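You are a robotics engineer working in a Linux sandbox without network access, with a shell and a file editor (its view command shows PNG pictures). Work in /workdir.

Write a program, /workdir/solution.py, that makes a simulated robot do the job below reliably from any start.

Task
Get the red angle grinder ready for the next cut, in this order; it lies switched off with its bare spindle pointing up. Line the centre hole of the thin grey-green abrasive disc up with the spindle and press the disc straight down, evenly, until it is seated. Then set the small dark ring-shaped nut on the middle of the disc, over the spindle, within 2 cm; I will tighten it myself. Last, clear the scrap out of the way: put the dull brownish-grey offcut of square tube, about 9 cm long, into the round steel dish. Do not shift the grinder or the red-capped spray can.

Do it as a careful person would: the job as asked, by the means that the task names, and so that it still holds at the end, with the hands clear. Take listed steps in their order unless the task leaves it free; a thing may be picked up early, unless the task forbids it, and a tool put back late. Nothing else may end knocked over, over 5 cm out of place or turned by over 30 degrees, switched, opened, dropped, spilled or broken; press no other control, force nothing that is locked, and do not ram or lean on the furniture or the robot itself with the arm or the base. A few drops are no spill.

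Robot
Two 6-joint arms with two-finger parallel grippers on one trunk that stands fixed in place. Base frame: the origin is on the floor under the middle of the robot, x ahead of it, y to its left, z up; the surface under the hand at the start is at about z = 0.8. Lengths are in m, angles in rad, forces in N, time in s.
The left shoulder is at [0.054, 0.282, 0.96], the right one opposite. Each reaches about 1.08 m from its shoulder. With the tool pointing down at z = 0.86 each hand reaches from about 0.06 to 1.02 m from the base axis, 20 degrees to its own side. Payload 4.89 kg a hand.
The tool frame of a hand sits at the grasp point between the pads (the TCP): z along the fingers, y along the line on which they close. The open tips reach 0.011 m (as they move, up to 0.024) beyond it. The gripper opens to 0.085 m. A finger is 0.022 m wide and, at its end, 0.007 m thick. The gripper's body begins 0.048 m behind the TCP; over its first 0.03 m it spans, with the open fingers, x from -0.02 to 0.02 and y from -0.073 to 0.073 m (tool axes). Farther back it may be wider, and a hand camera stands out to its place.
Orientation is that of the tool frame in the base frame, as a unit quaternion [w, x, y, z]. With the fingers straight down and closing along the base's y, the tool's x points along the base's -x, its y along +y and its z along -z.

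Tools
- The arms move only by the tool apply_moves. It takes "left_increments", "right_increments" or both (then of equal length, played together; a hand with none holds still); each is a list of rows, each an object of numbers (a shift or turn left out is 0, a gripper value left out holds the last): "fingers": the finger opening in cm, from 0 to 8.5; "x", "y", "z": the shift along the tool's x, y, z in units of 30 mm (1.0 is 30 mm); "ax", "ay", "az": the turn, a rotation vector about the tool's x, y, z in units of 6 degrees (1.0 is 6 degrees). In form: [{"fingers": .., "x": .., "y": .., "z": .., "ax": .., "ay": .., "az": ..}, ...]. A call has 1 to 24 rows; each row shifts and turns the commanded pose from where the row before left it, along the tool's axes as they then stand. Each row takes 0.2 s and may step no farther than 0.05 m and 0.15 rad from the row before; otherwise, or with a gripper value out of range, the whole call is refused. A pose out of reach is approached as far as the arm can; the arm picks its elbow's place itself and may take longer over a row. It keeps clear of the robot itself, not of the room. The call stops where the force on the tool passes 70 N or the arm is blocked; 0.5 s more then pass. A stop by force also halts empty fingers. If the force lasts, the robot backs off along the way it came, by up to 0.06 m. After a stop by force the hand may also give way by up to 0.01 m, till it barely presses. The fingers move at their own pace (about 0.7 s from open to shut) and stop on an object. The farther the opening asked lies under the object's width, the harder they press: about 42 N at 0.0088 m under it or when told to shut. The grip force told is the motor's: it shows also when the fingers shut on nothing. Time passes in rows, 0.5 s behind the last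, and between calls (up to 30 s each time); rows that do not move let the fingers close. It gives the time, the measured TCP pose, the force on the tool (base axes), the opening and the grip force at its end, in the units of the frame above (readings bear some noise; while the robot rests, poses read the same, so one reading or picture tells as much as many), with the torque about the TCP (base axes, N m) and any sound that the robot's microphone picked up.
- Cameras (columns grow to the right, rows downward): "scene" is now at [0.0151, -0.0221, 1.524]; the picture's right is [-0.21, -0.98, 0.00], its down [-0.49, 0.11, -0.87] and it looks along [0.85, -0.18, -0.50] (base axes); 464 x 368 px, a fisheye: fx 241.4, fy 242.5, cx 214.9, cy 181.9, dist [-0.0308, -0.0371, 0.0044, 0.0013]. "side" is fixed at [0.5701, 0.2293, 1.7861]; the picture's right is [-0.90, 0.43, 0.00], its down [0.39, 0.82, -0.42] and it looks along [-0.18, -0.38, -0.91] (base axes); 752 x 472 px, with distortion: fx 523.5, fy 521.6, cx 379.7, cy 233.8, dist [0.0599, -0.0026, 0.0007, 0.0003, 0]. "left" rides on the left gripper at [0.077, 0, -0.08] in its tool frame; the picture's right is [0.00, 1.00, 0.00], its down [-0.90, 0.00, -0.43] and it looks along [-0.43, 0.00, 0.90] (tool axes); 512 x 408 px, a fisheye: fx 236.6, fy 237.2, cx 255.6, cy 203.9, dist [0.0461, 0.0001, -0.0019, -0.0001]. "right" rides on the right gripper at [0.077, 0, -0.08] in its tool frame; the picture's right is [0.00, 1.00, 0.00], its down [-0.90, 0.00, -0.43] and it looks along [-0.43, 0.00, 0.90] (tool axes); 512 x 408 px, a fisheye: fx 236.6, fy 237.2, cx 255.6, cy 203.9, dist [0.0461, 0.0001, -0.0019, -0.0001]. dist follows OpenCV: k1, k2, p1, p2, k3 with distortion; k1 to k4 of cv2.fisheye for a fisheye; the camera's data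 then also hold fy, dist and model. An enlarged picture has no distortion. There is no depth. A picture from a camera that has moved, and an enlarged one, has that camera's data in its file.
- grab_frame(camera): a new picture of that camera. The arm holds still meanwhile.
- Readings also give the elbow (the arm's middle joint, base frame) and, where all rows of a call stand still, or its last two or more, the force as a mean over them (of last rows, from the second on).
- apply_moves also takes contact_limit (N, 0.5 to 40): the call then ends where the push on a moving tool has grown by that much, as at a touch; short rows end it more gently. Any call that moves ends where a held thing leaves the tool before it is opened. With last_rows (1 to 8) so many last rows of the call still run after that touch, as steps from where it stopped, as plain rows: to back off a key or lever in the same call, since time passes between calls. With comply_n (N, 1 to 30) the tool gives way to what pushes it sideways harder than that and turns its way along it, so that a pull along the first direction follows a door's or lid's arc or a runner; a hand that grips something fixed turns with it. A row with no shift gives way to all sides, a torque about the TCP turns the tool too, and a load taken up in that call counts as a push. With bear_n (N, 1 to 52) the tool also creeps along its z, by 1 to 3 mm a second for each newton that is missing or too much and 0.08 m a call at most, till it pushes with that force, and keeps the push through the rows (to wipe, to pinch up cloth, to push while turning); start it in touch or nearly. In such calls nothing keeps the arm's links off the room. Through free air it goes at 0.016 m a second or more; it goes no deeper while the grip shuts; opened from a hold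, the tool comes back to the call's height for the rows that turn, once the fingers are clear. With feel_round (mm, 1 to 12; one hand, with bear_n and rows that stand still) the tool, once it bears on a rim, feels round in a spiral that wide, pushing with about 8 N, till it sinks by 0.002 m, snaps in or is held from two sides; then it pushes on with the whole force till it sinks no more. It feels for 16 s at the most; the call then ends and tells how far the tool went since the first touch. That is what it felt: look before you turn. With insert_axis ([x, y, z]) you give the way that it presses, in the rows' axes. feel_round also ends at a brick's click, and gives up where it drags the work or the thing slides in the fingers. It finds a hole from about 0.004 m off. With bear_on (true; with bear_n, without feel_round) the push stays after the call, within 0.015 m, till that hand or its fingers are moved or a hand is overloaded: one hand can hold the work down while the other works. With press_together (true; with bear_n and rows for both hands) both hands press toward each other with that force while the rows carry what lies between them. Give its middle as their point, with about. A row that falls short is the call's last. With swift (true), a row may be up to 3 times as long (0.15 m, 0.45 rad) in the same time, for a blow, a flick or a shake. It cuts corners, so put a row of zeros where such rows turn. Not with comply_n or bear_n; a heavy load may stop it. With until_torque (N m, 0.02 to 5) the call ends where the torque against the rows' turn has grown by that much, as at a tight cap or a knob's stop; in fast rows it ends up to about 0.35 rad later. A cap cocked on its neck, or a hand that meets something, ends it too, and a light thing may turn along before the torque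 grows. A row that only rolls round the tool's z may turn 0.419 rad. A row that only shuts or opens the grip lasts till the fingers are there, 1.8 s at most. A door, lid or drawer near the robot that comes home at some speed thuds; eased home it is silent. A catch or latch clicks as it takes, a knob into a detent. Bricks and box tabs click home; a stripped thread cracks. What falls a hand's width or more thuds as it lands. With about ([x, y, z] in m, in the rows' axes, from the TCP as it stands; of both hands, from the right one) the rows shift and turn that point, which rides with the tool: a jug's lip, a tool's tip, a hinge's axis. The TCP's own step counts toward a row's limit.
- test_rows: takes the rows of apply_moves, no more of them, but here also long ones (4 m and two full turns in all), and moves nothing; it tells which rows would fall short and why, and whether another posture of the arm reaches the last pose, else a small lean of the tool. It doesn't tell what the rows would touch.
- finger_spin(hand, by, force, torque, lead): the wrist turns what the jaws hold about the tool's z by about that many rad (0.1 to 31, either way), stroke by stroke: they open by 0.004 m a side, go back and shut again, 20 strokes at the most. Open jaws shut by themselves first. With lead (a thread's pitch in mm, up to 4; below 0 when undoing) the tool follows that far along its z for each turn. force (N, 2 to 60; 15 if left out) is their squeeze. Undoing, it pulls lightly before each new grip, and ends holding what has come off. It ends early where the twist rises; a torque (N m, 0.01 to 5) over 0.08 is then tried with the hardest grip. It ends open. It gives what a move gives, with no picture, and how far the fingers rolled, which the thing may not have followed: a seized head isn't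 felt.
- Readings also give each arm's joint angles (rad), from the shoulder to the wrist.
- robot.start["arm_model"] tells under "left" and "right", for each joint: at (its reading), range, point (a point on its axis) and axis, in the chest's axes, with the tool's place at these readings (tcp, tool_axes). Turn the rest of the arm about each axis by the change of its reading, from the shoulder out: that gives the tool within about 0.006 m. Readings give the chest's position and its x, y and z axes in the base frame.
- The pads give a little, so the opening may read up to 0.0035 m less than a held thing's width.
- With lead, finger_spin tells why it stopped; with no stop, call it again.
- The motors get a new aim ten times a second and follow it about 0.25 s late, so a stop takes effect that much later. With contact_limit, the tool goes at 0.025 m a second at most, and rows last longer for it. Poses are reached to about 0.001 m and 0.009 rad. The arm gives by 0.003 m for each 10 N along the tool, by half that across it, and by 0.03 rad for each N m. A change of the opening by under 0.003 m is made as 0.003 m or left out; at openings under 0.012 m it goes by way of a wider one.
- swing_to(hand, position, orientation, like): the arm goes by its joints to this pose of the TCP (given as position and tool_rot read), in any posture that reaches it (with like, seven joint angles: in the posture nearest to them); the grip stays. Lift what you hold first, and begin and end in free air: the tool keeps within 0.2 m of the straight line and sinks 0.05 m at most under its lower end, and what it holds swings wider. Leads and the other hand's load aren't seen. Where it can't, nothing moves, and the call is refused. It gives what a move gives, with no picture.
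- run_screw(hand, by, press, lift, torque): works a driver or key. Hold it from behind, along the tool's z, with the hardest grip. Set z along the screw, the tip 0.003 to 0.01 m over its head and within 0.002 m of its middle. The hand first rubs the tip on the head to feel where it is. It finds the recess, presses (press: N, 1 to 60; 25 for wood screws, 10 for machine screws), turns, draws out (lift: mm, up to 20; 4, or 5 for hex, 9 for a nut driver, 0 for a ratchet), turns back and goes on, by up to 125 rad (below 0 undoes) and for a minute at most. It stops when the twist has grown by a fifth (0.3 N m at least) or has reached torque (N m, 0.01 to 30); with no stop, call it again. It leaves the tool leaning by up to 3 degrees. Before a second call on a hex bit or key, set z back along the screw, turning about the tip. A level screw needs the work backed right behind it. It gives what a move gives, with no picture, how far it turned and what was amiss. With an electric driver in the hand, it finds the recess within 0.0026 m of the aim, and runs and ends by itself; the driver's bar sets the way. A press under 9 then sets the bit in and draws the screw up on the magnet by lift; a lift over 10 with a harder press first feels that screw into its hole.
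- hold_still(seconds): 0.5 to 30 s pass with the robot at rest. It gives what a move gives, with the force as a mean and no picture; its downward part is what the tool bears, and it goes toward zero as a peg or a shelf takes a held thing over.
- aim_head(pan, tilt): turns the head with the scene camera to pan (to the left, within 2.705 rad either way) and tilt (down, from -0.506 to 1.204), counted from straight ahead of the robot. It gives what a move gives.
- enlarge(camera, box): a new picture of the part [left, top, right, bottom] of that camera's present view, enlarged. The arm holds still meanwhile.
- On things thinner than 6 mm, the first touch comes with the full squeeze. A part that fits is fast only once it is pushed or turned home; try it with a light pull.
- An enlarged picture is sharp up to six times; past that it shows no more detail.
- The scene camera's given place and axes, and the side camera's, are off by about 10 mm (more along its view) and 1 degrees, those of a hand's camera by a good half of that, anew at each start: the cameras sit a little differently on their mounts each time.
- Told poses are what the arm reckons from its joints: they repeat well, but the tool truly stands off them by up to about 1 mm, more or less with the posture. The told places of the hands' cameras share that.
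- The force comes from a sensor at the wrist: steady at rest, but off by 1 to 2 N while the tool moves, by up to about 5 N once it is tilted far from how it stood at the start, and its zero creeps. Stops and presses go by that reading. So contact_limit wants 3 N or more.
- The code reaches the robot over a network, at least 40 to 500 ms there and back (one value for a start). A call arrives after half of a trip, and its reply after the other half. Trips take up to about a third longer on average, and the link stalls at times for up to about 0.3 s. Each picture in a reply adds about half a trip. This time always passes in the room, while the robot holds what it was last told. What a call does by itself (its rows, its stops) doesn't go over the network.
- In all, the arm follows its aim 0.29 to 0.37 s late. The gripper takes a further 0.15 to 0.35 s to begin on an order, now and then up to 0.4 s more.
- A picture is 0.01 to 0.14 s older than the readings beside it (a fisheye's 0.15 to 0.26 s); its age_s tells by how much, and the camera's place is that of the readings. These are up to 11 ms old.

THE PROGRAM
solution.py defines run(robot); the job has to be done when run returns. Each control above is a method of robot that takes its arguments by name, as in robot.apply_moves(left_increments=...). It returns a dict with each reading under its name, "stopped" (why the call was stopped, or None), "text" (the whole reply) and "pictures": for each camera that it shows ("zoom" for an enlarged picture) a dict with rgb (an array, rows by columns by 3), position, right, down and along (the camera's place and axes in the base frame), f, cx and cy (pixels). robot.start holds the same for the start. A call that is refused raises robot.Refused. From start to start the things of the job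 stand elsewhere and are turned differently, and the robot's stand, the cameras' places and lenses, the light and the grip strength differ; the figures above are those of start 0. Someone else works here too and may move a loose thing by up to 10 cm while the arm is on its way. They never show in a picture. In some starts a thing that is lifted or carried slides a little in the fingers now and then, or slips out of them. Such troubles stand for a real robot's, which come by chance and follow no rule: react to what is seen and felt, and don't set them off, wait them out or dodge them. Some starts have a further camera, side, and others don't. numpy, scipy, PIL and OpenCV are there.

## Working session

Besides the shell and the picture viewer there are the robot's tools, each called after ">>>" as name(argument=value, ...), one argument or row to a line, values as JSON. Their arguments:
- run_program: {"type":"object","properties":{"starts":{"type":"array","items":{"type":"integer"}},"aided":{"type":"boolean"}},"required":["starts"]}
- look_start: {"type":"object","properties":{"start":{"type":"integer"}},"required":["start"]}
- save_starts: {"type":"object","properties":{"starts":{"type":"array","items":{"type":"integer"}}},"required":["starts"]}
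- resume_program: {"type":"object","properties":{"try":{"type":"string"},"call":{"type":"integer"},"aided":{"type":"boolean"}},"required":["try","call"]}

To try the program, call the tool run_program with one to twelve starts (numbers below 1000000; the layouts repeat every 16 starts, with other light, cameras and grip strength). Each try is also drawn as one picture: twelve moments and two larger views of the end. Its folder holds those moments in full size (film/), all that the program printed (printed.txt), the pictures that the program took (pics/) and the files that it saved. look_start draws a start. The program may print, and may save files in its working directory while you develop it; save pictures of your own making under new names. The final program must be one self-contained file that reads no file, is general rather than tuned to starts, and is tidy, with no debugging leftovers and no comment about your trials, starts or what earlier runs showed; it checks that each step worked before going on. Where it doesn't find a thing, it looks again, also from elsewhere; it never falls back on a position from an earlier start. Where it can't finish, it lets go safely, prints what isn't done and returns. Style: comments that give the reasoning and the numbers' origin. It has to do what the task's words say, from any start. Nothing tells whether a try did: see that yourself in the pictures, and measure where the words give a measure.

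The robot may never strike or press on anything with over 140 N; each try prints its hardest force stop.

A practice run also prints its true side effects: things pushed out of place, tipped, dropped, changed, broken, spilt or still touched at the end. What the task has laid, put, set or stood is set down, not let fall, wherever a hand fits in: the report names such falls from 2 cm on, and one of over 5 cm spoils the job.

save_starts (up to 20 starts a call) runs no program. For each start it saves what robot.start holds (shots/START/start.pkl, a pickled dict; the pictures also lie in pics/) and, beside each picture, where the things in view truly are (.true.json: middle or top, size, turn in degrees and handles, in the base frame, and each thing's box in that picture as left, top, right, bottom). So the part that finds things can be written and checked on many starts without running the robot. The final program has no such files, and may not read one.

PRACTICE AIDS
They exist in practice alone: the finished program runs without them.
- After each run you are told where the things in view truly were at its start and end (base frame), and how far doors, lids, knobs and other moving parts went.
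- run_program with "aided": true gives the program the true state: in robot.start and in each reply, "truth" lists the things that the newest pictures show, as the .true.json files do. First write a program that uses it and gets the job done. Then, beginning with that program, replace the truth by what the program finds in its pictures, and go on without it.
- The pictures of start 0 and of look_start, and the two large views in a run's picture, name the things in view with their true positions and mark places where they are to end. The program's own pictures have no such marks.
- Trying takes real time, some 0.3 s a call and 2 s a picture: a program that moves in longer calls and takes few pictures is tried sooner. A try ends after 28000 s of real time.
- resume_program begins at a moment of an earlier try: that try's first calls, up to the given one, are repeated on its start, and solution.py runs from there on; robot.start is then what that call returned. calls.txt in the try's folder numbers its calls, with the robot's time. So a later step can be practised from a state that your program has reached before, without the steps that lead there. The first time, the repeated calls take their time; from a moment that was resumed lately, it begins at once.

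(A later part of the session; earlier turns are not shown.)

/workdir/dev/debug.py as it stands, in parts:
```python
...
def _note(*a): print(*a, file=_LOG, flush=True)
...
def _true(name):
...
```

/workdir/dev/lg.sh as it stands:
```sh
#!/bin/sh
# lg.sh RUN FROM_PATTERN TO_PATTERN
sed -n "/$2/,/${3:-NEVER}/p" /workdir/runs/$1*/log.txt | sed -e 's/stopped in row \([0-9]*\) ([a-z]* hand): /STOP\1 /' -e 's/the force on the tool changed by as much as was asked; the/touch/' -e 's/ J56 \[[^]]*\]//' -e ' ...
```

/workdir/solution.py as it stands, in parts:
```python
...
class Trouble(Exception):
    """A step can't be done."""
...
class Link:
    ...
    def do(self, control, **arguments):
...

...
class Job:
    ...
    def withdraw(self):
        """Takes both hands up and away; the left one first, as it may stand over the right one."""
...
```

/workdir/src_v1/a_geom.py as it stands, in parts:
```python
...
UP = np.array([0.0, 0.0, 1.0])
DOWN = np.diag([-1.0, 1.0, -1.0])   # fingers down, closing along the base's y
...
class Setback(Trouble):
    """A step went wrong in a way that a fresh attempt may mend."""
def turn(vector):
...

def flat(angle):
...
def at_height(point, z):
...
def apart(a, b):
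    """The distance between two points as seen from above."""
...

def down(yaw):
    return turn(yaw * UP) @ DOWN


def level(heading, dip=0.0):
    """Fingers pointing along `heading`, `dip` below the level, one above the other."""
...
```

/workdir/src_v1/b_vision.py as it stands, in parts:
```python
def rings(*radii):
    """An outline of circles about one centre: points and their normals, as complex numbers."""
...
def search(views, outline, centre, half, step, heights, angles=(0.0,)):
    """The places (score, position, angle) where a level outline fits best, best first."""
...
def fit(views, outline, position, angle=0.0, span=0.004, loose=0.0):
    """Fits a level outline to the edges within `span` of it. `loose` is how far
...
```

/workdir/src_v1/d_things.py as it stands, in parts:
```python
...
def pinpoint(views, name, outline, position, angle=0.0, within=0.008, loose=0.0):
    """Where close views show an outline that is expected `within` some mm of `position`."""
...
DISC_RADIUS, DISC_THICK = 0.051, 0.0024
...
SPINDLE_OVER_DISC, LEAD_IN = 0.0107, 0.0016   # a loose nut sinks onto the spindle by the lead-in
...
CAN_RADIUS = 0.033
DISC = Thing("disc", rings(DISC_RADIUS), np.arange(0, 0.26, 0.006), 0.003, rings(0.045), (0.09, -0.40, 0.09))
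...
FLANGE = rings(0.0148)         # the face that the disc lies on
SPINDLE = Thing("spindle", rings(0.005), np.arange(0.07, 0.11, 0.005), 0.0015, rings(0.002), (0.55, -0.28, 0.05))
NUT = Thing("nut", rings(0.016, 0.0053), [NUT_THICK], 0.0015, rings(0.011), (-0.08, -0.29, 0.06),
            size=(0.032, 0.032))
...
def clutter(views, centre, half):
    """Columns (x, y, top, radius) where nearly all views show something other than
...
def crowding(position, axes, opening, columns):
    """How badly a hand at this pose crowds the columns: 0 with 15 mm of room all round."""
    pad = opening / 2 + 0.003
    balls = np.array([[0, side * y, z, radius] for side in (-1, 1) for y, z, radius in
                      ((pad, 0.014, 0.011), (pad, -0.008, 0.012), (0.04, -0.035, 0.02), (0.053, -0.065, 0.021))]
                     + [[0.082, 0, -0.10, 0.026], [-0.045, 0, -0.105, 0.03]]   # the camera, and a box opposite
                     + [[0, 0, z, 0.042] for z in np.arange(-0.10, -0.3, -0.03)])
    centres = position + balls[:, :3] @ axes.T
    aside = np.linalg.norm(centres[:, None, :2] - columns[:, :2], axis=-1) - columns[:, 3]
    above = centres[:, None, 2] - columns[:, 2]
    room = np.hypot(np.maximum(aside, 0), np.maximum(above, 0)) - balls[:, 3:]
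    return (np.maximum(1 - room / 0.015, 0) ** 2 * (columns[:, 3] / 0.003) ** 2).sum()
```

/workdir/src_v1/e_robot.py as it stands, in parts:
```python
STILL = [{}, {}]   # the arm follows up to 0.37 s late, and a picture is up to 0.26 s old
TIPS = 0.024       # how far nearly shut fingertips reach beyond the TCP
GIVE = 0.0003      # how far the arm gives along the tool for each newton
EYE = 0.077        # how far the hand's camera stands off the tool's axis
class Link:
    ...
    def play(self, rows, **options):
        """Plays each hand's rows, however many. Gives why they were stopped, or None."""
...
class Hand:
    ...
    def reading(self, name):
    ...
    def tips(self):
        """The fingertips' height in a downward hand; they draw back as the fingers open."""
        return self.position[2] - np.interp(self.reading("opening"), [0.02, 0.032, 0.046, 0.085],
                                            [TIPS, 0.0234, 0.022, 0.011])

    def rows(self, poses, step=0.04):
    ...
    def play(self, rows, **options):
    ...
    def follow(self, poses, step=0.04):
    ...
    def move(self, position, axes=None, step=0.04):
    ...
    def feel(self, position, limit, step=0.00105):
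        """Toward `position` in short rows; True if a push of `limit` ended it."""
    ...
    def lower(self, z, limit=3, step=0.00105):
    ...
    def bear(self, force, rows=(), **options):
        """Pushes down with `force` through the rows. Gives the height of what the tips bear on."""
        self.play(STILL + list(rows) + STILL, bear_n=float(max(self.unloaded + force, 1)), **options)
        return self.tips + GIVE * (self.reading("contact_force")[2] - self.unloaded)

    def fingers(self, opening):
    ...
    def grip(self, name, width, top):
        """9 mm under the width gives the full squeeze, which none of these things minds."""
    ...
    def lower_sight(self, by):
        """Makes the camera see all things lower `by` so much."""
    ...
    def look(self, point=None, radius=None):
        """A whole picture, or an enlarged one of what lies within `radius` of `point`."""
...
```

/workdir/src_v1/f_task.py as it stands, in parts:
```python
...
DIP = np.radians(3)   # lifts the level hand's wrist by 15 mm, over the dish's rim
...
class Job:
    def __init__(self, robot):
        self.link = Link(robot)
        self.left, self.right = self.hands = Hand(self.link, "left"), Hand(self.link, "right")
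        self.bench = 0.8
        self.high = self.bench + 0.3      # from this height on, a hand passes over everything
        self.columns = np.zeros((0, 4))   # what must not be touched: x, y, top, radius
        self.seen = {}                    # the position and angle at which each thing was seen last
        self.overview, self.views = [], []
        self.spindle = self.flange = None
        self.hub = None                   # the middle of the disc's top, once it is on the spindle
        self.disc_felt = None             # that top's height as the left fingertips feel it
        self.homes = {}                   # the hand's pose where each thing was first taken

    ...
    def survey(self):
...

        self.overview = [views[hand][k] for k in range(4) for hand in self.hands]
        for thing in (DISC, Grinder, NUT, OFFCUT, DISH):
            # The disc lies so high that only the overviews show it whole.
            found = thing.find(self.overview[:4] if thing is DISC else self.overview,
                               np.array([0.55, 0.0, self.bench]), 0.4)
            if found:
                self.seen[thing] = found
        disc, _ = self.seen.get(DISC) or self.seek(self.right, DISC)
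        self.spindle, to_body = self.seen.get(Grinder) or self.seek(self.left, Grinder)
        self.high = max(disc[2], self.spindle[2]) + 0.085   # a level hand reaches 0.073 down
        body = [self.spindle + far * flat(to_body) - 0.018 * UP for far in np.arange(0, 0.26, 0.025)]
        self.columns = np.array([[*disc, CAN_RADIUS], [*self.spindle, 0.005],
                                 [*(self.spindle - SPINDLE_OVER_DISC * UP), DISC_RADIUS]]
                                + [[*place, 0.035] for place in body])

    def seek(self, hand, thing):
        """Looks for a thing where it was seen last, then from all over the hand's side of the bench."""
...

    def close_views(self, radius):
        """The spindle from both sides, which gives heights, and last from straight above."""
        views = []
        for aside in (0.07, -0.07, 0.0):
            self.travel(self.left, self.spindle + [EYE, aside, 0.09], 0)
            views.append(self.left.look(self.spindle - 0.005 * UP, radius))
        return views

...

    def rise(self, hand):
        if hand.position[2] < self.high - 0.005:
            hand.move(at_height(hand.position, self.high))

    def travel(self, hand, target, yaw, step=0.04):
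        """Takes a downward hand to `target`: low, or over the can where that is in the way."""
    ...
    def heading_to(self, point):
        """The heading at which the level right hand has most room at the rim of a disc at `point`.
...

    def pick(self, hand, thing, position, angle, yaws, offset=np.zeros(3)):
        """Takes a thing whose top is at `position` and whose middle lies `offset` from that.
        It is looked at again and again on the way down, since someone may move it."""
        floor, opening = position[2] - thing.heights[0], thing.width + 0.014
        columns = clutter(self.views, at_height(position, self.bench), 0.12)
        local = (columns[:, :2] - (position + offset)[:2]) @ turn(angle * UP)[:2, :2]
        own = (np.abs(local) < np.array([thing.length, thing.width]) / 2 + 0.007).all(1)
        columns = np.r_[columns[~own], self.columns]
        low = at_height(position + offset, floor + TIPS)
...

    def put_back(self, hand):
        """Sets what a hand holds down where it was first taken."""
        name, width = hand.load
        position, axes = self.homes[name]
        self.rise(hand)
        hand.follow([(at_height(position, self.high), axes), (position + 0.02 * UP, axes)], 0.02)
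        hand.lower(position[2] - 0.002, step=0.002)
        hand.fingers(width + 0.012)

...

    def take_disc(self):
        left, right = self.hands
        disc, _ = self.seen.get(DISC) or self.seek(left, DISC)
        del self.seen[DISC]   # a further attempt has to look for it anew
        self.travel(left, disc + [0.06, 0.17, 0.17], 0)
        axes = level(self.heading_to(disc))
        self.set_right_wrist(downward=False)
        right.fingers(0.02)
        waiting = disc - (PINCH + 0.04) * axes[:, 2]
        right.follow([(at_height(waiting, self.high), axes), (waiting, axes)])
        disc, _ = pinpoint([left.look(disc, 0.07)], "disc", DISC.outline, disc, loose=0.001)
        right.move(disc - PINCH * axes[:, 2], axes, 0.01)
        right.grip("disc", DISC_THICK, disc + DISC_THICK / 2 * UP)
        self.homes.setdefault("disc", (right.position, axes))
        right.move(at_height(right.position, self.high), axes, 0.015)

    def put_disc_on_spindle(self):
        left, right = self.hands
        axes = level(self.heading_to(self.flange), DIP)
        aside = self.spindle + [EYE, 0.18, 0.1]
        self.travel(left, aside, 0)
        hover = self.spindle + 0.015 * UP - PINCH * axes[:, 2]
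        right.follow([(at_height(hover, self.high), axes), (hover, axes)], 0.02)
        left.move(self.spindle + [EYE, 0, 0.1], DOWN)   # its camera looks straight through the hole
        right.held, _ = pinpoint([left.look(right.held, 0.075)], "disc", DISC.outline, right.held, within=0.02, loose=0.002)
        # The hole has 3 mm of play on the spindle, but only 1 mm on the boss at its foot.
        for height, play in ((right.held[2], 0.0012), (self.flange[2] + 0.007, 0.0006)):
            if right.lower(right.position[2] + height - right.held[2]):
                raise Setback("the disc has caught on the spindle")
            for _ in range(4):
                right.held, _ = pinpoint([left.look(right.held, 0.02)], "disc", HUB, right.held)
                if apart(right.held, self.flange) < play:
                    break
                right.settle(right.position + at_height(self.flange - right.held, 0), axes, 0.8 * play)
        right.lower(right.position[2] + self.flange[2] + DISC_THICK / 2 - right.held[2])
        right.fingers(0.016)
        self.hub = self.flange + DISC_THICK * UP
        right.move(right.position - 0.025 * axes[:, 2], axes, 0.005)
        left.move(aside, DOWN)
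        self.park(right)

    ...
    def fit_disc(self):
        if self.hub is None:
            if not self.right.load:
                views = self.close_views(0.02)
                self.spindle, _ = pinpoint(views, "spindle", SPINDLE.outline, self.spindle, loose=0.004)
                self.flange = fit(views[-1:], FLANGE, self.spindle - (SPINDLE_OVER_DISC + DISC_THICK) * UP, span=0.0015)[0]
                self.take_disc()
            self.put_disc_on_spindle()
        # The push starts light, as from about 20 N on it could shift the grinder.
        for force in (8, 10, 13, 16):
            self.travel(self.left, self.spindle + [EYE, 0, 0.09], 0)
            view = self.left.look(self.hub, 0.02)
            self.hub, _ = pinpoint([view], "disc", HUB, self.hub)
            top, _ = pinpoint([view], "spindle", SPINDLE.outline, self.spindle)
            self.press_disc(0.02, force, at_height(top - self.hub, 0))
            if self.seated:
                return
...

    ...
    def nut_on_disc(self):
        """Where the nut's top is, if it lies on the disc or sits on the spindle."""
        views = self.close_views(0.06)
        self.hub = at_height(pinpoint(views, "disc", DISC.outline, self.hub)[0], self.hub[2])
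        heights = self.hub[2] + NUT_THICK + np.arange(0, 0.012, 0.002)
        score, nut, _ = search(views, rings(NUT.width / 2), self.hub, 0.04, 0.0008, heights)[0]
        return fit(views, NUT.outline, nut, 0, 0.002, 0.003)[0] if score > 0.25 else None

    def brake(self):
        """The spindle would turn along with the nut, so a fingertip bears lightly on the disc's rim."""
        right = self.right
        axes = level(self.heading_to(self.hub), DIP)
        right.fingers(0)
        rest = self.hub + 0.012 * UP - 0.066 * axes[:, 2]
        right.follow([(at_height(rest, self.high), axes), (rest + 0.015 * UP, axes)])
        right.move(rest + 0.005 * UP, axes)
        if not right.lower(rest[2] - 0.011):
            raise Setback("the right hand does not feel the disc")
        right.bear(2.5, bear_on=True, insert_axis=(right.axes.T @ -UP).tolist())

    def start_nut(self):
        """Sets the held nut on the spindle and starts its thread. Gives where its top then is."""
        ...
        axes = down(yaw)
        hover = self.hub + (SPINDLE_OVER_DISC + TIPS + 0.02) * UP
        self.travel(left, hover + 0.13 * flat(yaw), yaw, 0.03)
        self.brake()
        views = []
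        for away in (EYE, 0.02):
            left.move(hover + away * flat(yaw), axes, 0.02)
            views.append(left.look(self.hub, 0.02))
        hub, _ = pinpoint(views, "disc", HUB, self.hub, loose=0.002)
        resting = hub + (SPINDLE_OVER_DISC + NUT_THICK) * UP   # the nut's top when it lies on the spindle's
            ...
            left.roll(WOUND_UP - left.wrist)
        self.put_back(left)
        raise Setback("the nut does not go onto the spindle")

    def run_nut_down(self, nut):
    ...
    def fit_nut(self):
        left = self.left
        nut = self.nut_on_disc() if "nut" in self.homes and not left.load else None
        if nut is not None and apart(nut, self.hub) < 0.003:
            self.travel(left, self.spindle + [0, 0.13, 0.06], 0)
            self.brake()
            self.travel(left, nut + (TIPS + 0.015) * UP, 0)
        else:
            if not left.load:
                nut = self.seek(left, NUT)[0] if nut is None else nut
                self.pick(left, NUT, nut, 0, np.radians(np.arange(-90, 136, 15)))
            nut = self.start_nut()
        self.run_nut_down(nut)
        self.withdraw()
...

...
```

```bash
cd /workdir; python3 - <<'EOF'
import re
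def sub(path, old, new, count=1):
    s=open(path).read()
    assert s.count(old)>=1, (path, old)
    assert s.count(old)==1 or count!=1, (path, old, s.count(old))
    open(path,'w').write(s.replace(old,new))

sub('src/a_geom.py','''def down(yaw):
    return turn(yaw * UP) @ DOWN
''','''def down(yaw, lean=0.0):
    """Fingers down, with the camera on the side opposite to `yaw`; the wrist may `lean` that way."""
    return turn(yaw * UP) @ DOWN @ turn([0, -lean, 0])
''')

sub('src/d_things.py','''                     + [[0, 0, z, 0.042] for z in np.arange(-0.10, -0.3, -0.03)])
''','''                     + [[0.054, 0, -0.049, 0.01]]                              # its line of sight to the tips
                     + [[0, 0, z, 0.042] for z in np.arange(-0.10, -0.3, -0.03)])
''')

sub('src/e_robot.py','''        """The fingertips' height in a downward hand; they draw back as the fingers open."""
        return self.position[2] - np.interp(self.reading("opening"), [0.02, 0.032, 0.046, 0.085],
                                            [TIPS, 0.0234, 0.022, 0.011])
''','''        """The height of the fingertips' lowest edge; they draw back as the fingers open."""
        reach = np.interp(self.reading("opening"), [0.02, 0.032, 0.046, 0.085], [TIPS, 0.0234, 0.022, 0.011])
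        return self.position[2] + reach * self.axes[2, 2] - FINGER / 2 * abs(self.axes[2, 0])
''')
sub('src/e_robot.py','''GIVE = 0.0003 ''','''FINGER = 0.022     # a finger's width
GIVE = 0.0003 ''')
sub('src/e_robot.py','''        self.play(STILL + list(rows) + STILL, bear_n=float(max(self.unloaded + force, 1)), **options)
''','''        # The push goes by the sensor, whose zero is some newtons off in a tilted hand. Where the
        # wanted reading is thus below zero, it is asked for as a push the other way.
        wanted = self.unloaded + force
        way = self.axes.T @ (-UP if wanted >= 0 else UP)
        self.play(STILL + list(rows) + STILL, bear_n=float(max(abs(wanted), 1)), insert_axis=way.tolist(), **options)
''')

f='src/f_task.py'
sub(f,'''        disc, _ = self.seen.get(DISC) or self.seek(self.right, DISC)
        self.spindle, to_body = self.seen.get(Grinder) or self.seek(self.left, Grinder)
        self.high = max(disc[2], self.spindle[2]) + 0.085   # a level hand reaches 0.073 down
        body = [self.spindle + far * flat(to_body) - 0.018 * UP for far in np.arange(0, 0.26, 0.025)]
        self.columns = np.array([[*disc, CAN_RADIUS], [*self.spindle, 0.005],
                                 [*(self.spindle - SPINDLE_OVER_DISC * UP), DISC_RADIUS]]
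                                + [[*place, 0.035] for place in body])
''','''        disc, _ = self.seen.get(DISC) or self.seek(self.right, DISC)
        spindle, _ = self.seen.get(Grinder) or self.seek(self.left, Grinder)
        self.high = max(disc[2], spindle[2]) + 0.085   # a level hand reaches 0.073 down
''')
sub(f,'''    def close_views(self, radius):
''','''    def recall(self, hand, thing):
        """Where the survey saw a thing. That serves once; a further attempt looks for it anew."""
        found = self.seen.get(thing) or self.seek(hand, thing)
        del self.seen[thing]
        return found

    def close_views(self, radius):
''')
sub(f,'''    def rise(self, hand):
        if hand.position[2] < self.high - 0.005:
            hand.move(at_height(hand.position, self.high))
''','''    def avoid(self, tops, radius):
        self.columns = np.r_[self.columns, [[*top, radius] for top in tops]]

    def rise(self, hand):
        """A downward hand backs out along its fingers, as these may reach in under the disc."""
        way = -hand.axes[:, 2] if hand.points_down else UP
        if hand.position[2] < self.high - 0.005:
            hand.move(hand.position + way * (self.high - hand.position[2]) / way[2])
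''')

s=open(f).read()
a=s.index('    def pick(self'); b=s.index('    def put_back(self')
s=s[:a]+'''    def pick(self, hand, thing, position, angle, yaws, offset=np.zeros(3), lean=0.0):
        """Takes a thing whose top is at `position` and whose middle lies `offset` from that.
        It is looked at twice more on the way down, since someone may move it."""
        thick, opening = thing.heights[0], thing.width + 0.014
        columns = clutter(self.views, at_height(position, self.bench), 0.16)
        local = (columns[:, :2] - (position + offset)[:2]) @ turn(angle * UP)[:2, :2]
        own = (np.abs(local) < np.array([thing.length, thing.width]) / 2 + 0.007).all(1)
        columns = np.r_[columns[~own], self.columns]

        def pose(yaw, short=0.0):
            """The fingertips beside the thing's foot, or so far `short` of that. Leaning, they
            stand on their outer edges, which have to be 5 mm from the thing's middle."""
            axes = down(yaw, lean)
            tips = position + offset - thick * UP + np.sin(lean) * (FINGER / 2 * UP + 0.014 * flat(yaw))
            return tips - (TIPS + short) * axes[:, 2], axes

        yaw = min(yaws, key=lambda yaw: crowding(*pose(yaw), opening, columns) + 0.1 * abs(yaw))
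        hand.fingers(opening)
        self.travel(hand, pose(yaw, 0.1)[0], yaw)
        for above in (0.02, 0.008):
            view = hand.look(position, 0.6 * thing.length)
            position, angle = pinpoint([view], thing.name, thing.outline, position, angle)
            hand.move(*pose(yaw, thick + above), 0.02)
        on_bench = position[2] - thick < self.bench + 0.005
        hand.unloaded = hand.reading("contact_force")[2]
        if hand.feel(pose(yaw, -0.008 if on_bench else 0)[0], 3):
            error = position[2] - thick - hand.tips
            if abs(error) > 0.004:
                middle = at_height(hand.position + TIPS * hand.axes[:, 2], hand.tips)
                self.avoid([middle + side * opening / 2 * hand.axes[:, 1] for side in (-1, 1)], 0.005)
                raise Setback(f"the fingers met something beside the {thing.name}")
            position = position - error * UP
            if on_bench:
                # The fingers feel the bench's height better than the cameras see it, and put these right.
                self.bench -= error
                for each in self.hands:
                    each.lower_sight(error)
        hand.move(*pose(yaw))
        hand.grip(thing.name, thing.width, position)
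        if not lean:
            self.homes.setdefault(thing.name, (hand.position, hand.axes))

'''+s[b:]

a=s.index('    def take_disc(self'); b=s.index('        axes = level(self.heading_to(disc))')
s=s[:a]+'''    def take_disc(self):
        left, right = self.hands
        disc, _ = self.recall(left, DISC)
        self.avoid([disc], CAN_RADIUS)
        self.travel(left, disc + [0.06, 0.17, 0.17], 0)
'''+s[b:]
open(f,'w').write(s)

sub(f,'''        left, right = self.hands
        axes = level(self.heading_to(self.flange), DIP)
        aside''','''        left, right = self.hands
        self.spindle, to_body = self.recall(left, Grinder)
        views = self.close_views(0.02)
        self.spindle, _ = pinpoint(views, "spindle", SPINDLE.outline, self.spindle, loose=0.004)
        flange, _, _ = fit(views[-1:], FLANGE, self.spindle - (SPINDLE_OVER_DISC + DISC_THICK) * UP, span=0.0015)
        self.avoid([self.spindle], 0.005)
        self.avoid([flange + DISC_THICK * UP], DISC_RADIUS)
        self.avoid([flange + far * flat(to_body) - 0.005 * UP for far in np.arange(0, 0.26, 0.025)], 0.035)

        axes = level(self.heading_to(flange), DIP)
        aside''')
s=open(f).read()
s=s.replace('self.flange[2]','flange[2]').replace('apart(right.held, self.flange)','apart(right.held, flange)').replace('at_height(self.flange - right.held','at_height(flange - right.held').replace('self.hub = self.flange + DISC','self.hub = flange + DISC').replace('self.spindle = self.flange = None','self.spindle = None               # the middle of its top')
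open(f,'w').write(s)
sub(f,'''                views = self.close_views(0.02)
                self.spindle, _ = pinpoint(views, "spindle", SPINDLE.outline, self.spindle, loose=0.004)
                self.flange = fit(views[-1:], FLANGE, self.spindle - (SPINDLE_OVER_DISC + DISC_THICK) * UP, span=0.0015)[0]
                self.take_disc()
''','''                self.take_disc()
''')
sub(f,'''        rest = self.hub + 0.012 * UP - 0.066 * axes[:, 2]
        right.follow([(at_height(rest, self.high), axes), (rest + 0.015 * UP, axes)])
        right.move(rest + 0.005 * UP, axes)
''','''        rest = self.hub + 0.012 * UP - 0.066 * axes[:, 2]
        outside = rest + 0.015 * UP - 0.06 * axes[:, 2]   # it comes down clear of the left hand
        right.follow([(at_height(outside, self.high), axes), (outside, axes)])
        right.follow([(rest + 0.015 * UP, axes), (rest + 0.005 * UP, axes)], 0.01)
''')
sub(f,'''bear_on=True, insert_axis=(right.axes.T @ -UP).tolist())''','''bear_on=True)''')
sub(f,'''        hover = self.hub + (SPINDLE_OVER_DISC + TIPS + 0.02) * UP
        self.travel(left, hover + 0.13 * flat(yaw), yaw, 0.03)
        self.brake()
        views = []
        for away in (EYE, 0.02):
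            left.move(hover + away * flat(yaw), axes, 0.02)
            views.append(left.look(self.hub, 0.02))
''','''        # The hand stands 3 cm beyond the spindle, so that its camera sees the hub past the nut.
        hover = self.hub + (SPINDLE_OVER_DISC + TIPS + 0.02) * UP + 0.03 * flat(yaw)
        self.travel(left, hover, yaw, 0.03)
        self.brake()
        views = []
        for aside in (0.02, -0.02):
            left.move(hover + aside * axes[:, 1], axes, 0.02)
            views.append(left.look(self.hub, 0.02))
''')
sub(f,'''        self.put_back(left)
        raise Setback("the nut does not go onto the spindle")
''','''        raise Setback("the nut does not go onto the spindle")
''')
sub(f,'''        nut = self.nut_on_disc() if "nut" in self.homes and not left.load else None
        if nut is not None and apart(nut, self.hub) < 0.003:
            self.travel(left, self.spindle + [0, 0.13, 0.06], 0)
            self.brake()
            self.travel(left, nut + (TIPS + 0.015) * UP, 0)
        else:
            if not left.load:
                nut = self.seek(left, NUT)[0] if nut is None else nut
                self.pick(left, NUT, nut, 0, np.radians(np.arange(-90, 136, 15)))
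            nut = self.start_nut()
''','''        if left.load:
            self.put_back(left)   # it may sit askew in the fingers; on the bench it lies flat again
        nut = self.nut_on_disc() if "nut" in self.homes else None
        if nut is not None and apart(nut, self.hub) < 0.003:
            self.travel(left, nut + (TIPS + 0.015) * UP, 0)
            self.brake()
        else:
            self.take_nut(nut)
            nut = self.start_nut()
''')
sub(f,'''    def brake(self):
''','''    def take_nut(self, nut):
        """Takes the nut from the disc at `nut` or, with None, from wherever it lies on the bench."""
        left = self.left
        yaws = np.radians(np.arange(-135, 166, 15))
        if nut is None:
            nut, _ = self.seek(left, NUT)
            # An upright hand is 2 cm thick at the disc's height; one that leans draws the nut out first.
            if apart(nut, self.hub) < DISC_RADIUS + 0.028:
                self.pick(left, NUT, nut, 0, yaws, lean=np.radians(25))
                left.move(left.position + 0.004 * UP - 0.05 * flat(left.yaw), step=0.01)
                left.lower(left.position[2] - 0.006)
                self.seen[NUT] = left.held, 0
                left.fingers(NUT.width + 0.012)
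                nut, _ = self.seek(left, NUT)
        self.pick(left, NUT, nut, 0, yaws)

    def brake(self):
''')
sub(f,'search(views, rings(NUT.width / 2), self.hub, 0.04, 0.0008, heights)','search(views, rings(NUT.width / 2), self.hub, DISC_RADIUS, 0.0008, heights)')
sub(f,'views = self.close_views(0.06)','views = self.close_views(0.07)')
sub(f,'''        hand.unloaded = hand.reading("contact_force")[2]
        if hand.feel(pose''','''        if hand.feel(pose''')
EOF
./build.sh; grep -n "self.flange" src/*.py
```

```text
1117 solution.py
```

>>> run_program(
  starts=[7,9,6],
  aided=true,
)

```text
start 7: the program ran to its end; ended at 458 s after 211 calls; force stops 0; side effects: none; picture: runs/027_start7/film.png
truly, at the start (base frame, m): grinder spindle middle [0.443, 0.176, 0.874], turned to -0.0 degrees (shut 0.0, open 360.0); knurled flange nut middle [0.5, 0.04, 0.804], turned 90.0 degrees; spare abrasive disc middle [0.62, -0.1, 1.0], turned 90.0 degrees; dull tube offcut middle [0.35, -0.014, 0.81], turned 90.0 degrees; steel parts dish middle [0.33, -0.2, 0.821], turned 90.0 degrees; lid middle [0.62, -0.1, 0.973], turned 90.0 degrees; spray can middle [0.62, -0.1, 0.889], turned 90.0 degrees; tape measure middle [0.471, -0.218, 0.818], turned 113.0 degrees; earth clamp middle [0.677, -0.385, 0.909], turned 96.0 degrees; earth clamp lever middle [0.683, -0.433, 0.926], turned to -0.3 degrees (shut -4.0, open 36.0); wrist strap middle [0.444, -0.106, 0.803]; spindle lock button middle [0.474, 0.173, 0.842], slid to -0.0 (shut 0.0, open 0.004); angle grinder middle [0.321, 0.181, 0.835], turned -3.0 degrees; grinder switch middle [0.344, 0.214, 0.831], slid to 0.0 (shut 0.0, open 0.013)
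truly, at the end (base frame, m): grinder spindle middle [0.444, 0.173, 0.875], turned to -52.9 degrees (shut 0.0, open 360.0); knurled flange nut middle [0.444, 0.173, 0.882], turned -150.0 degrees; spare abrasive disc middle [0.444, 0.173, 0.877], turned 74.0 degrees; dull tube offcut middle [0.329, -0.196, 0.824], turned 90.0 degrees; steel parts dish middle [0.33, -0.2, 0.821], turned 90.0 degrees; lid middle [0.62, -0.1, 0.973], turned 90.0 degrees; earth clamp middle [0.675, -0.385, 0.903], turned 96.0 degrees; earth clamp lever middle [0.68, -0.433, 0.92], turned to -0.3 degrees (shut -4.0, open 36.0); marked wedge middle [0.615, 0.319, 0.838], turned 152.0 degrees; spindle lock button middle [0.476, 0.172, 0.842], slid to -0.0 (shut 0.0, open 0.004); tape lock middle [0.479, -0.253, 0.818], slid to 0.0 (shut 0.0, open 0.012); tape measure middle [0.471, -0.218, 0.818], turned 113.0 degrees; spray can middle [0.62, -0.1, 0.889], turned 90.0 degrees; grinder switch middle [0.346, 0.213, 0.832], slid to 0.0 (shut 0.0, open 0.013); angle grinder middle [0.323, 0.181, 0.834], turned -3.0 degrees; welded chair frame middle [0.676, 0.276, 0.813], turned 138.0 degrees
truly, parts that move: grinder spindle turns from 0 (shut) to 360 (open) degrees: -0 at the start, -53.4 to 0.3 on the way, -52.9 at the end; earth clamp lever turns from -4 (shut) to 36 (open) degrees: -0.3 at the start, -0.3 to -0.3 on the way, -0.3 at the end; spindle lock button slides from 0 (shut) to 4 (open) mm: -0 at the start, -0 to -0 on the way, -0 at the end; grinder switch slides from 0 (shut) to 13 (open) mm: 0 at the start, 0 to 0 on the way, 0 at the end; tape hook slides from 0 (shut) to 1000 (open) mm: -0 at the start, -0 to -0 on the way, -0 at the end; tape lock slides from 0 (shut) to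 12 (open) mm: 0 at the start, 0 to 0 on the way, 0 at the end; mains switch turns from 0 (shut) to 90 (open) degrees: 90 at the start, 90 to 90 on the way, 90 at the end; long tube tail turns from -30 (shut) to 90 (open) degrees: -0 at the start, -0 to -0 on the way, -0 at the end
Trying again: the nut is not where it was.
The disc is seated, the nut lies loose on it, and the offcut is in the dish.

start 9: the program ran to its end; ended at 370 s after 195 calls; force stops 0; side effects: none; picture: runs/027_start9/film.png
truly, at the start (base frame, m): grinder spindle middle [0.492, 0.175, 0.875], turned to -0.0 degrees (shut 0.0, open 360.0); knurled flange nut middle [0.55, 0.04, 0.804], turned 90.0 degrees; spare abrasive disc middle [0.67, -0.1, 1.0], turned 90.0 degrees; dull tube offcut middle [0.4, -0.014, 0.81], turned 90.0 degrees; steel parts dish middle [0.38, -0.2, 0.821], turned 90.0 degrees; lid middle [0.67, -0.1, 0.973], turned 90.0 degrees; spray can middle [0.67, -0.1, 0.889], turned 90.0 degrees; tape measure middle [0.521, -0.218, 0.818], turned 113.0 degrees; wrist strap middle [0.494, -0.106, 0.803]; earth clamp middle [0.727, -0.385, 0.909], turned 96.0 degrees; earth clamp lever middle [0.733, -0.433, 0.926], turned to -0.3 degrees (shut -4.0, open 36.0); spindle lock button middle [0.524, 0.173, 0.842], slid to -0.0 (shut 0.0, open 0.004); angle grinder middle [0.371, 0.181, 0.834], turned -3.0 degrees; grinder switch middle [0.394, 0.213, 0.83], slid to 0.0 (shut 0.0, open 0.013)
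truly, at the end (base frame, m): grinder spindle middle [0.492, 0.172, 0.875], turned to -36.3 degrees (shut 0.0, open 360.0); knurled flange nut middle [0.492, 0.172, 0.882], turned -149.0 degrees; spare abrasive disc middle [0.492, 0.172, 0.877], turned 93.0 degrees; dull tube offcut middle [0.38, -0.201, 0.824], turned 90.0 degrees; steel parts dish middle [0.38, -0.2, 0.821], turned 90.0 degrees; lid middle [0.67, -0.1, 0.973], turned 90.0 degrees; tape lock middle [0.529, -0.253, 0.818], slid to 0.0 (shut 0.0, open 0.012); spindle lock button middle [0.524, 0.17, 0.842], slid to -0.0 (shut 0.0, open 0.004); earth clamp middle [0.727, -0.385, 0.909], turned 96.0 degrees; marked wedge middle [0.665, 0.319, 0.838], turned 152.0 degrees; tape measure middle [0.521, -0.218, 0.818], turned 113.0 degrees; earth clamp lever middle [0.733, -0.433, 0.926], turned to -0.3 degrees (shut -4.0, open 36.0); grinder switch middle [0.395, 0.213, 0.832], slid to -0.0 (shut 0.0, open 0.013); angle grinder middle [0.371, 0.181, 0.834], turned -4.0 degrees; spray can middle [0.67, -0.1, 0.889], turned 90.0 degrees; combination square middle [0.416, -0.46, 0.809], turned 164.0 degrees
truly, parts that move: grinder spindle turns from 0 (shut) to 360 (open) degrees: -0 at the start, -37.2 to 0.4 on the way, -36.3 at the end; earth clamp lever turns from -4 (shut) to 36 (open) degrees: -0.3 at the start, -0.3 to -0.3 on the way, -0.3 at the end; spindle lock button slides from 0 (shut) to 4 (open) mm: -0 at the start, -0 to -0 on the way, -0 at the end; grinder switch slides from 0 (shut) to 13 (open) mm: 0 at the start, 0 to 0 on the way, -0 at the end; tape lock slides from 0 (shut) to 12 (open) mm: 0 at the start, 0 to 0 on the way, 0 at the end; tape hook slides from 0 (shut) to 1000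 (open) mm: -0 at the start, -0 to -0 on the way, -0 at the end; mains switch turns from 0 (shut) to 90 (open) degrees: 90 at the start, 90 to 90 on the way, 90 at the end; long tube tail turns from -30 (shut) to 90 (open) degrees: -0 at the start, -0 to -0 on the way, -0 at the end
The disc is seated, the nut lies loose on it, and the offcut is in the dish.

start 6: the program ran to its end; ended at 435 s after 190 calls; force stops 0; side effects: none; picture: runs/027_start6/film.png
truly, at the start (base frame, m): grinder spindle middle [0.492, 0.175, 0.875], turned to -0.0 degrees (shut 0.0, open 360.0); knurled flange nut middle [0.55, 0.04, 0.804], turned 90.0 degrees; spare abrasive disc middle [0.67, -0.1, 1.0], turned 90.0 degrees; dull tube offcut middle [0.4, -0.014, 0.81], turned 90.0 degrees; steel parts dish middle [0.38, -0.2, 0.821], turned 90.0 degrees; lid middle [0.67, -0.1, 0.973], turned 90.0 degrees; tape measure middle [0.521, -0.218, 0.818], turned 113.0 degrees; angle grinder middle [0.371, 0.181, 0.834], turned -3.0 degrees; grinder switch middle [0.394, 0.213, 0.83], slid to 0.0 (shut 0.0, open 0.013); earth clamp middle [0.727, -0.385, 0.909], turned 96.0 degrees; earth clamp lever middle [0.733, -0.433, 0.926], turned to -0.3 degrees (shut -4.0, open 36.0); marked wedge middle [0.665, 0.319, 0.838], turned 152.0 degrees; spray can middle [0.67, -0.1, 0.889], turned 90.0 degrees; wrist strap middle [0.494, -0.106, 0.803]; combination square middle [0.416, -0.46, 0.809], turned 164.0 degrees; rule lock nut middle [0.424, -0.487, 0.812], turned to 0.0 degrees (shut 0.0, open 120.0)
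truly, at the end (base frame, m): grinder spindle middle [0.492, 0.172, 0.875], turned to -10.4 degrees (shut 0.0, open 360.0); knurled flange nut middle [0.492, 0.172, 0.882], turned -124.0 degrees; spare abrasive disc middle [0.492, 0.172, 0.877], turned 119.0 degrees; dull tube offcut middle [0.378, -0.199, 0.824], turned 89.0 degrees; steel parts dish middle [0.38, -0.2, 0.821], turned 90.0 degrees; lid middle [0.67, -0.1, 0.973], turned 90.0 degrees; tape lock middle [0.529, -0.253, 0.818], slid to 0.0 (shut 0.0, open 0.012); earth clamp middle [0.727, -0.385, 0.909], turned 96.0 degrees; tape measure middle [0.521, -0.218, 0.818], turned 113.0 degrees; marked wedge middle [0.665, 0.319, 0.838], turned 152.0 degrees; earth clamp lever middle [0.733, -0.433, 0.926], turned to -0.3 degrees (shut -4.0, open 36.0); grinder switch middle [0.395, 0.214, 0.832], slid to -0.0 (shut 0.0, open 0.013); angle grinder middle [0.371, 0.181, 0.834], turned -4.0 degrees; spray can middle [0.67, -0.1, 0.889], turned 90.0 degrees; combination square middle [0.416, -0.46, 0.809], turned 164.0 degrees; rule lock nut middle [0.424, -0.487, 0.812], turned to 0.0 degrees (shut 0.0, open 120.0)
truly, parts that move: grinder spindle turns from 0 (shut) to 360 (open) degrees: -0 at the start, -11 to 0.1 on the way, -10.4 at the end; grinder switch slides from 0 (shut) to 13 (open) mm: 0 at the start, 0 to 0 on the way, -0 at the end; earth clamp lever turns from -4 (shut) to 36 (open) degrees: -0.3 at the start, -0.3 to -0.3 on the way, -0.3 at the end; rule lock nut turns from 0 (shut) to 120 (open) degrees: 0 at the start, 0 to 0 on the way, 0 at the end; spindle lock button slides from 0 (shut) to 4 (open) mm: -0 at the start, -0 to -0 on the way, -0 at the end; tape lock slides from 0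 (shut) to 12 (open) mm: 0 at the start, 0 to 0 on the way, 0 at the end; tape hook slides from 0 (shut) to 1000 (open) mm: -0 at the start, -0 to -0 on the way, -0 at the end; mains switch turns from 0 (shut) to 90 (open) degrees: 90 at the start, 90 to 90 on the way, 90 at the end
The disc is seated, the nut lies loose on it, and the offcut is in the dish.
```

```bash
cd /workdir; cat dev/ts.py; for r in 027_start9 027_start6; do python3 dev/ts.py $r 'grinder spindle' 'angle grinder' | cut -c1-170; done; sh dev/lg.sh 027_start9 'brake' 'withdraw' | head -50
```

```text
import pickle,glob,sys
last=None
for f in sorted(glob.glob('/workdir/runs/'+sys.argv[1]+'/v*.pkl')):
    d=pickle.load(open(f,'rb')); t=d['truth']
    cur=[(t[n]['centre'],t[n].get('yaw'),t[n].get('tilt')) if n in t else None for n in sys.argv[2:]]
    if cur!=last: print(f[-7:-4],d['who'],*cur)
    last=cur
000 survey:607 ([0.492, 0.175, 0.875], None, None) None
002 survey:607 ([0.492, 0.175, 0.875], None, None) ([0.371, 0.181, 0.834], -3.0, 1)
032 start_nut:910 ([0.492, 0.174, 0.875], None, None) ([0.371, 0.181, 0.834], -3.0, 0)
033 run_nut_down:935 ([0.492, 0.173, 0.875], None, None) ([0.371, 0.18, 0.834], -3.0, 2)
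034 run_nut_down:935 ([0.492, 0.172, 0.875], None, None) ([0.371, 0.18, 0.834], -3.0, 2)
040 close_views:655 ([0.492, 0.172, 0.875], None, None) ([0.371, 0.181, 0.834], -4.0, 2)
000 survey:607 ([0.492, 0.175, 0.875], None, None) None
002 survey:607 ([0.492, 0.175, 0.875], None, None) ([0.371, 0.181, 0.834], -3.0, 1)
031 start_nut:910 ([0.492, 0.175, 0.875], None, None) ([0.371, 0.181, 0.834], -3.0, 0)
032 run_nut_down:935 ([0.492, 0.173, 0.875], None, None) ([0.371, 0.18, 0.834], -3.0, 2)
036 run_nut_down:935 ([0.492, 0.172, 0.875], None, None) ([0.371, 0.181, 0.834], -3.0, 2)
037 run_nut_down:935 ([0.492, 0.172, 0.875], None, None) ([0.371, 0.181, 0.834], -4.0, 2)
#82 147.6 brake:879 R n1 [0.5188 -0.3006 1.1148] F [-0.8 -0.7 -7.5] op 0.0 
#83 151.5 brake:882 R n16 [0.4626 0.0533 0.9119] F [-0.6 -1.5 -6.5] op 0.0 
#84 154.4 brake:883 R n11 [0.476 0.1123 0.8979] F [-0.6 -1.2 -6.7] op 0.0 
#85 156.9 brake:884 R n15 [0.4762 0.1117 0.8917] F [-0.4 -1.5 -6.2] op 0.0 cl3 STOP9 touch 
#86 158.4 brake:886 R n4 [0.4764 0.1117 0.8916] F [-0.6 -2.8 -4.0] op 0.0 {'bear_n': 4.2 'bear_on': 1} RF -4.0 0.8916
#87 159.7 start_nut:899 L n3 [0.4555 0.18 0.9333] F [0.6 0.2 -0.2] op 0.032 
#89 161.6 start_nut:899 L n5 [0.4817 0.2107 0.9326] F [0.2 -0.1 -0.1] op 0.032 
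 PIN start_nut:901 disc [29 30] -> [0.491 0.1738 0.8789] 0 [0.69] 0.57 TRUE [0.492 0.175 0.877] 1
#91 163.9 start_nut:903 L n7 [0.4907 0.1733 0.9177] F [0.3 0.1 0.1] op 0.032 
 PIN start_nut:906 nut [31] -> [0.4894 0.1727 0.9007] 11 [0.44] 0.92 TRUE [0.491 0.173 0.898] 1
#93 165.6 start_nut:907 L n4 [0.4921 0.1747 0.9176] F [0.0 -0.1 0.1] op 0.032 
#94 167.8 start_nut:908 L n8 [0.4921 0.1746 0.9114] F [0.5 0.2 -0.2] op 0.032 cl3 STOP8 touch c 
#95 172.3 start_nut:909 L n18 [0.4921 0.1741 0.91] F [-0.3 -1.2 3.0] op 0.032 {'bear_n': 3.1} RF -3.8 0.8914
 PIN start_nut:910 nut [32] -> [0.4909 0.1729 0.8934] -9 [0.37] 0.93 TRUE [0.492 0.174 0.89] 0
#97 173.8 start_nut:913 L n1 [0.4921 0.1741 0.9101] F [-0.1 -0.4 0.3] op 0.04 
#98 175.3 start_nut:914 L n4 [0.4918 0.1747 0.9246] F [-0.2 -0.3 0.0] op 0.04 
#99 176.6 run_nut_down:923 L n1 [0.4918 0.1747 0.9246] F [0.0 -0.1 -0.2] op 0.0179 
#100 179.9 run_nut_down:926 L n13 [0.4921 0.1746 0.9246] F [-0.4 0.1 0.5] op 0.0179 
#101 181.4 run_nut_down:927 L n4 [0.4908 0.1725 0.9204] F [0.2 -0.1 0.6] op 0.0179 
#102 183.0 run_nut_down:928 L n8 [0.491 0.1725 0.918] F [-0.1 -0.3 1.1] op 0.0179 cl3 STOP5 touch c 
#103 187.4 run_nut_down:930 L n18 [0.4908 0.1732 0.9171] F [-0.3 0.7 3.7] op 0.0179 {'bear_n': 5.6} RF -3.5 0.8903
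#104 189.1 run_nut_down:931 L n5 [0.491 0.1732 0.9458] F [-0.2 -0.3 0.4] op 0.0179 
 PIN run_nut_down:935 nut [33] -> [0.4918 0.1711 0.8938] 0 [0.47] 0.92 TRUE [0.492 0.172 0.889] 2
#106 192.6 run_nut_down:926 L n13 [0.4911 0.173 0.946] F [0.4 0.0 0.5] op 0.0179 
#107 194.1 run_nut_down:927 L n4 [0.4915 0.1713 0.9206] F [-0.2 -0.1 0.9] op 0.0179 
#108 195.9 run_nut_down:928 L n8 [0.4915 0.171 0.917] F [0.0 0.2 0.6] op 0.0179 cl3 STOP6 touch c 
#109 200.3 run_nut_down:930 L n18 [0.4912 0.1712 0.9158] F [-2.5 0.9 5.4] op 0.0185 {'bear_n': 5.9} RF -3.7 0.8903
#110 202.0 run_nut_down:931 L n5 [0.4912 0.1711 0.9439] F [0.0 -0.5 0.3] op 0.0179 
 PIN run_nut_down:935 nut [34] -> [0.4919 0.1709 0.8925] 0 [0.43] 0.86 TRUE [0.492 0.172 0.888] 2
#112 205.5 run_nut_down:926 L n13 [0.4915 0.1714 0.944] F [-0.2 0.1 0.3] op 0.0179 
#113 207.1 run_nut_down:927 L n4 [0.4918 0.171 0.9198] F [0.1 0.2 0.8] op 0.0179 
#114 208.8 run_nut_down:928 L n8 [0.4923 0.171 0.916] F [-0.2 -0.2 1.2] op 0.0179 cl3 STOP6 touch c 
#115 213.2 run_nut_down:930 L n18 [0.4917 0.171 0.9146] F [-2.6 1.1 5.5] op 0.0185 {'bear_n': 5.8} RF -3.5 0.89
#116 214.9 run_nut_down:931 L n5 [0.4919 0.1709 0.9434] F [0.2 0.1 0.3] op 0.0179 
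 PIN run_nut_down:935 nut [35] -> [0.492 0.1709 0.8914] 0 [0.47] 0.85 TRUE [0.492 0.172 0.886] 2
#118 218.4 run_nut_down:926 L n13 [0.4917 0.1711 0.9434] F [0.0 0.0 0.3] op 0.0179 
#119 220.0 run_nut_down:927 L n4 [0.4925 0.1705 0.9181] F [0.1 -0.1 0.8] op 0.0179 
#120 221.7 run_nut_down:928 L n8 [0.4924 0.1706 0.9147] F [0.4 0.2 1.1] op 0.0179 cl3 STOP6 touch c 
#121 226.1 run_nut_down:930 L n18 [0.4921 0.1711 0.9134] F [-2.4 0.7 5.8] op 0.0185 {'bear_n': 5.8} RF -3.3 0.89
#122 227.8 run_nut_down:931 L n5 [0.4917 0.1709 0.941] F [0.0 -0.2 0.3] op 0.0179 
 PIN run_nut_down:935 nut [36] -> [0.4918 0.1708 0.8899] 0 [0.4] 0.92 TRUE [0.492 0.172 0.885] 2
#124 231.3 run_nut_down:926 L n13 [0.492 0.1705 0.9412] F [-0.1 0.0 0.0] op 0.0179 
#125 232.8 run_nut_down:927 L n4 [0.4928 0.1718 0.9167] F [0.1 0.0 0.7] op 0.0179 
#126 234.3 run_nut_down:927 L n4 [0.4913 0.1709 0.9168] F [0.4 -0.2 0.2] op 0.0179 
#127 236.1 run_nut_down:928 L n8 [0.4915 0.1709 0.9137] F [0.5 -0.3 0.9] op 0.0179 cl3 STOP6 touch c 
#128 240.8 run_nut_down:930 L n18 [0.4912 0.1708 0.9124] F [-1.7 0.9 5.7] op 0.0185 {'bear_n': 5.2} RF -3.8 0.89
#129 242.5 run_nut_down:931 L n5 [0.4909 0.1709 0.9408] F [0.2 -0.1 -0.2] op 0.0179 
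 PIN run_nut_down:935 nut [37] -> [0.492 0.1706 0.8887] 0 [0.45] 0.93 TRUE [0.492 0.172 0.884] 2
#131 246.1 run_nut_down:926 L n13 [0.4911 0.1708 0.9411] F [-0.4 -0.3 0.0] op 0.0179 
#132 247.6 run_nut_down:927 L n4 [0.4926 0.1711 0.9157] F [-0.3 -0.4 0.6] op 0.0179 
```

```bash
cd /workdir; cat > dev/inject.py <<'EOF'
# ---- development only: lets the nut fall on purpose, to practise the recoveries ----
_FAULTS = None
_start_nut = Job.start_nut
def _start_nut2(self):
    global _FAULTS
    if _FAULTS is None:
        rng = np.random.default_rng(int(abs(self.link.robot.start['pictures']['scene']['position'][0]) * 1e6) + _SEED)
        _FAULTS = _faults(rng)
    if not _FAULTS: return _start_nut(self)
    r, d, dz = _FAULTS.pop(0)
    left = self.left
    home = self.homes['nut'][0] - self.hub
    hover = self.hub + (SPINDLE_OVER_DISC + TIPS + dz) * UP
    self.travel(left, hover + r * flat(np.arctan2(home[1], home[0]) + d), np.radians(140), 0.03)
    left.fingers(0.046)
    self.link.do('hold_still', seconds=1.5)
    left.move(left.position + 0.08 * UP); left.look()
    print('INJ r %.3f d %.0f dz %.3f' % (r, np.degrees(d), dz), _true('nut'))
    _note('INJ r %.3f d %.0f dz %.3f' % (r, np.degrees(d), dz), _true('nut'), 'hub', self.hub)
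    raise Setback('injected')
Job.start_nut = _start_nut2
def _persist(self, step):
    for _ in range(14):
        try: return step()
        except Setback as setback:
            if 'injected' not in str(setback): print(f"Trying again: {setback}.")
            self.withdraw()
    raise Trouble("it went wrong time after time")
Job.persist = _persist
Job.clear_offcut = lambda self: None
EOF
cat > dev/f1.py <<'EOF'
_SEED = 0
def _faults(rng):
    return [(rng.uniform(0.052, 0.07), rng.uniform(-0.2, 0.2), 0.02), (rng.uniform(0.022, 0.045), rng.uniform(-3, 3), 0.02),
            (rng.uniform(0.045, 0.06), rng.uniform(-0.2, 0.2), 0.02), (rng.uniform(0.003, 0.02), rng.uniform(-3, 3), 0.02)]
EOF
cat src/*.py dev/debug.py dev/inject.py dev/f1.py > solution.py; python3 -c "import ast;ast.parse(open('solution.py').read())"
```

```text
(no output)
```

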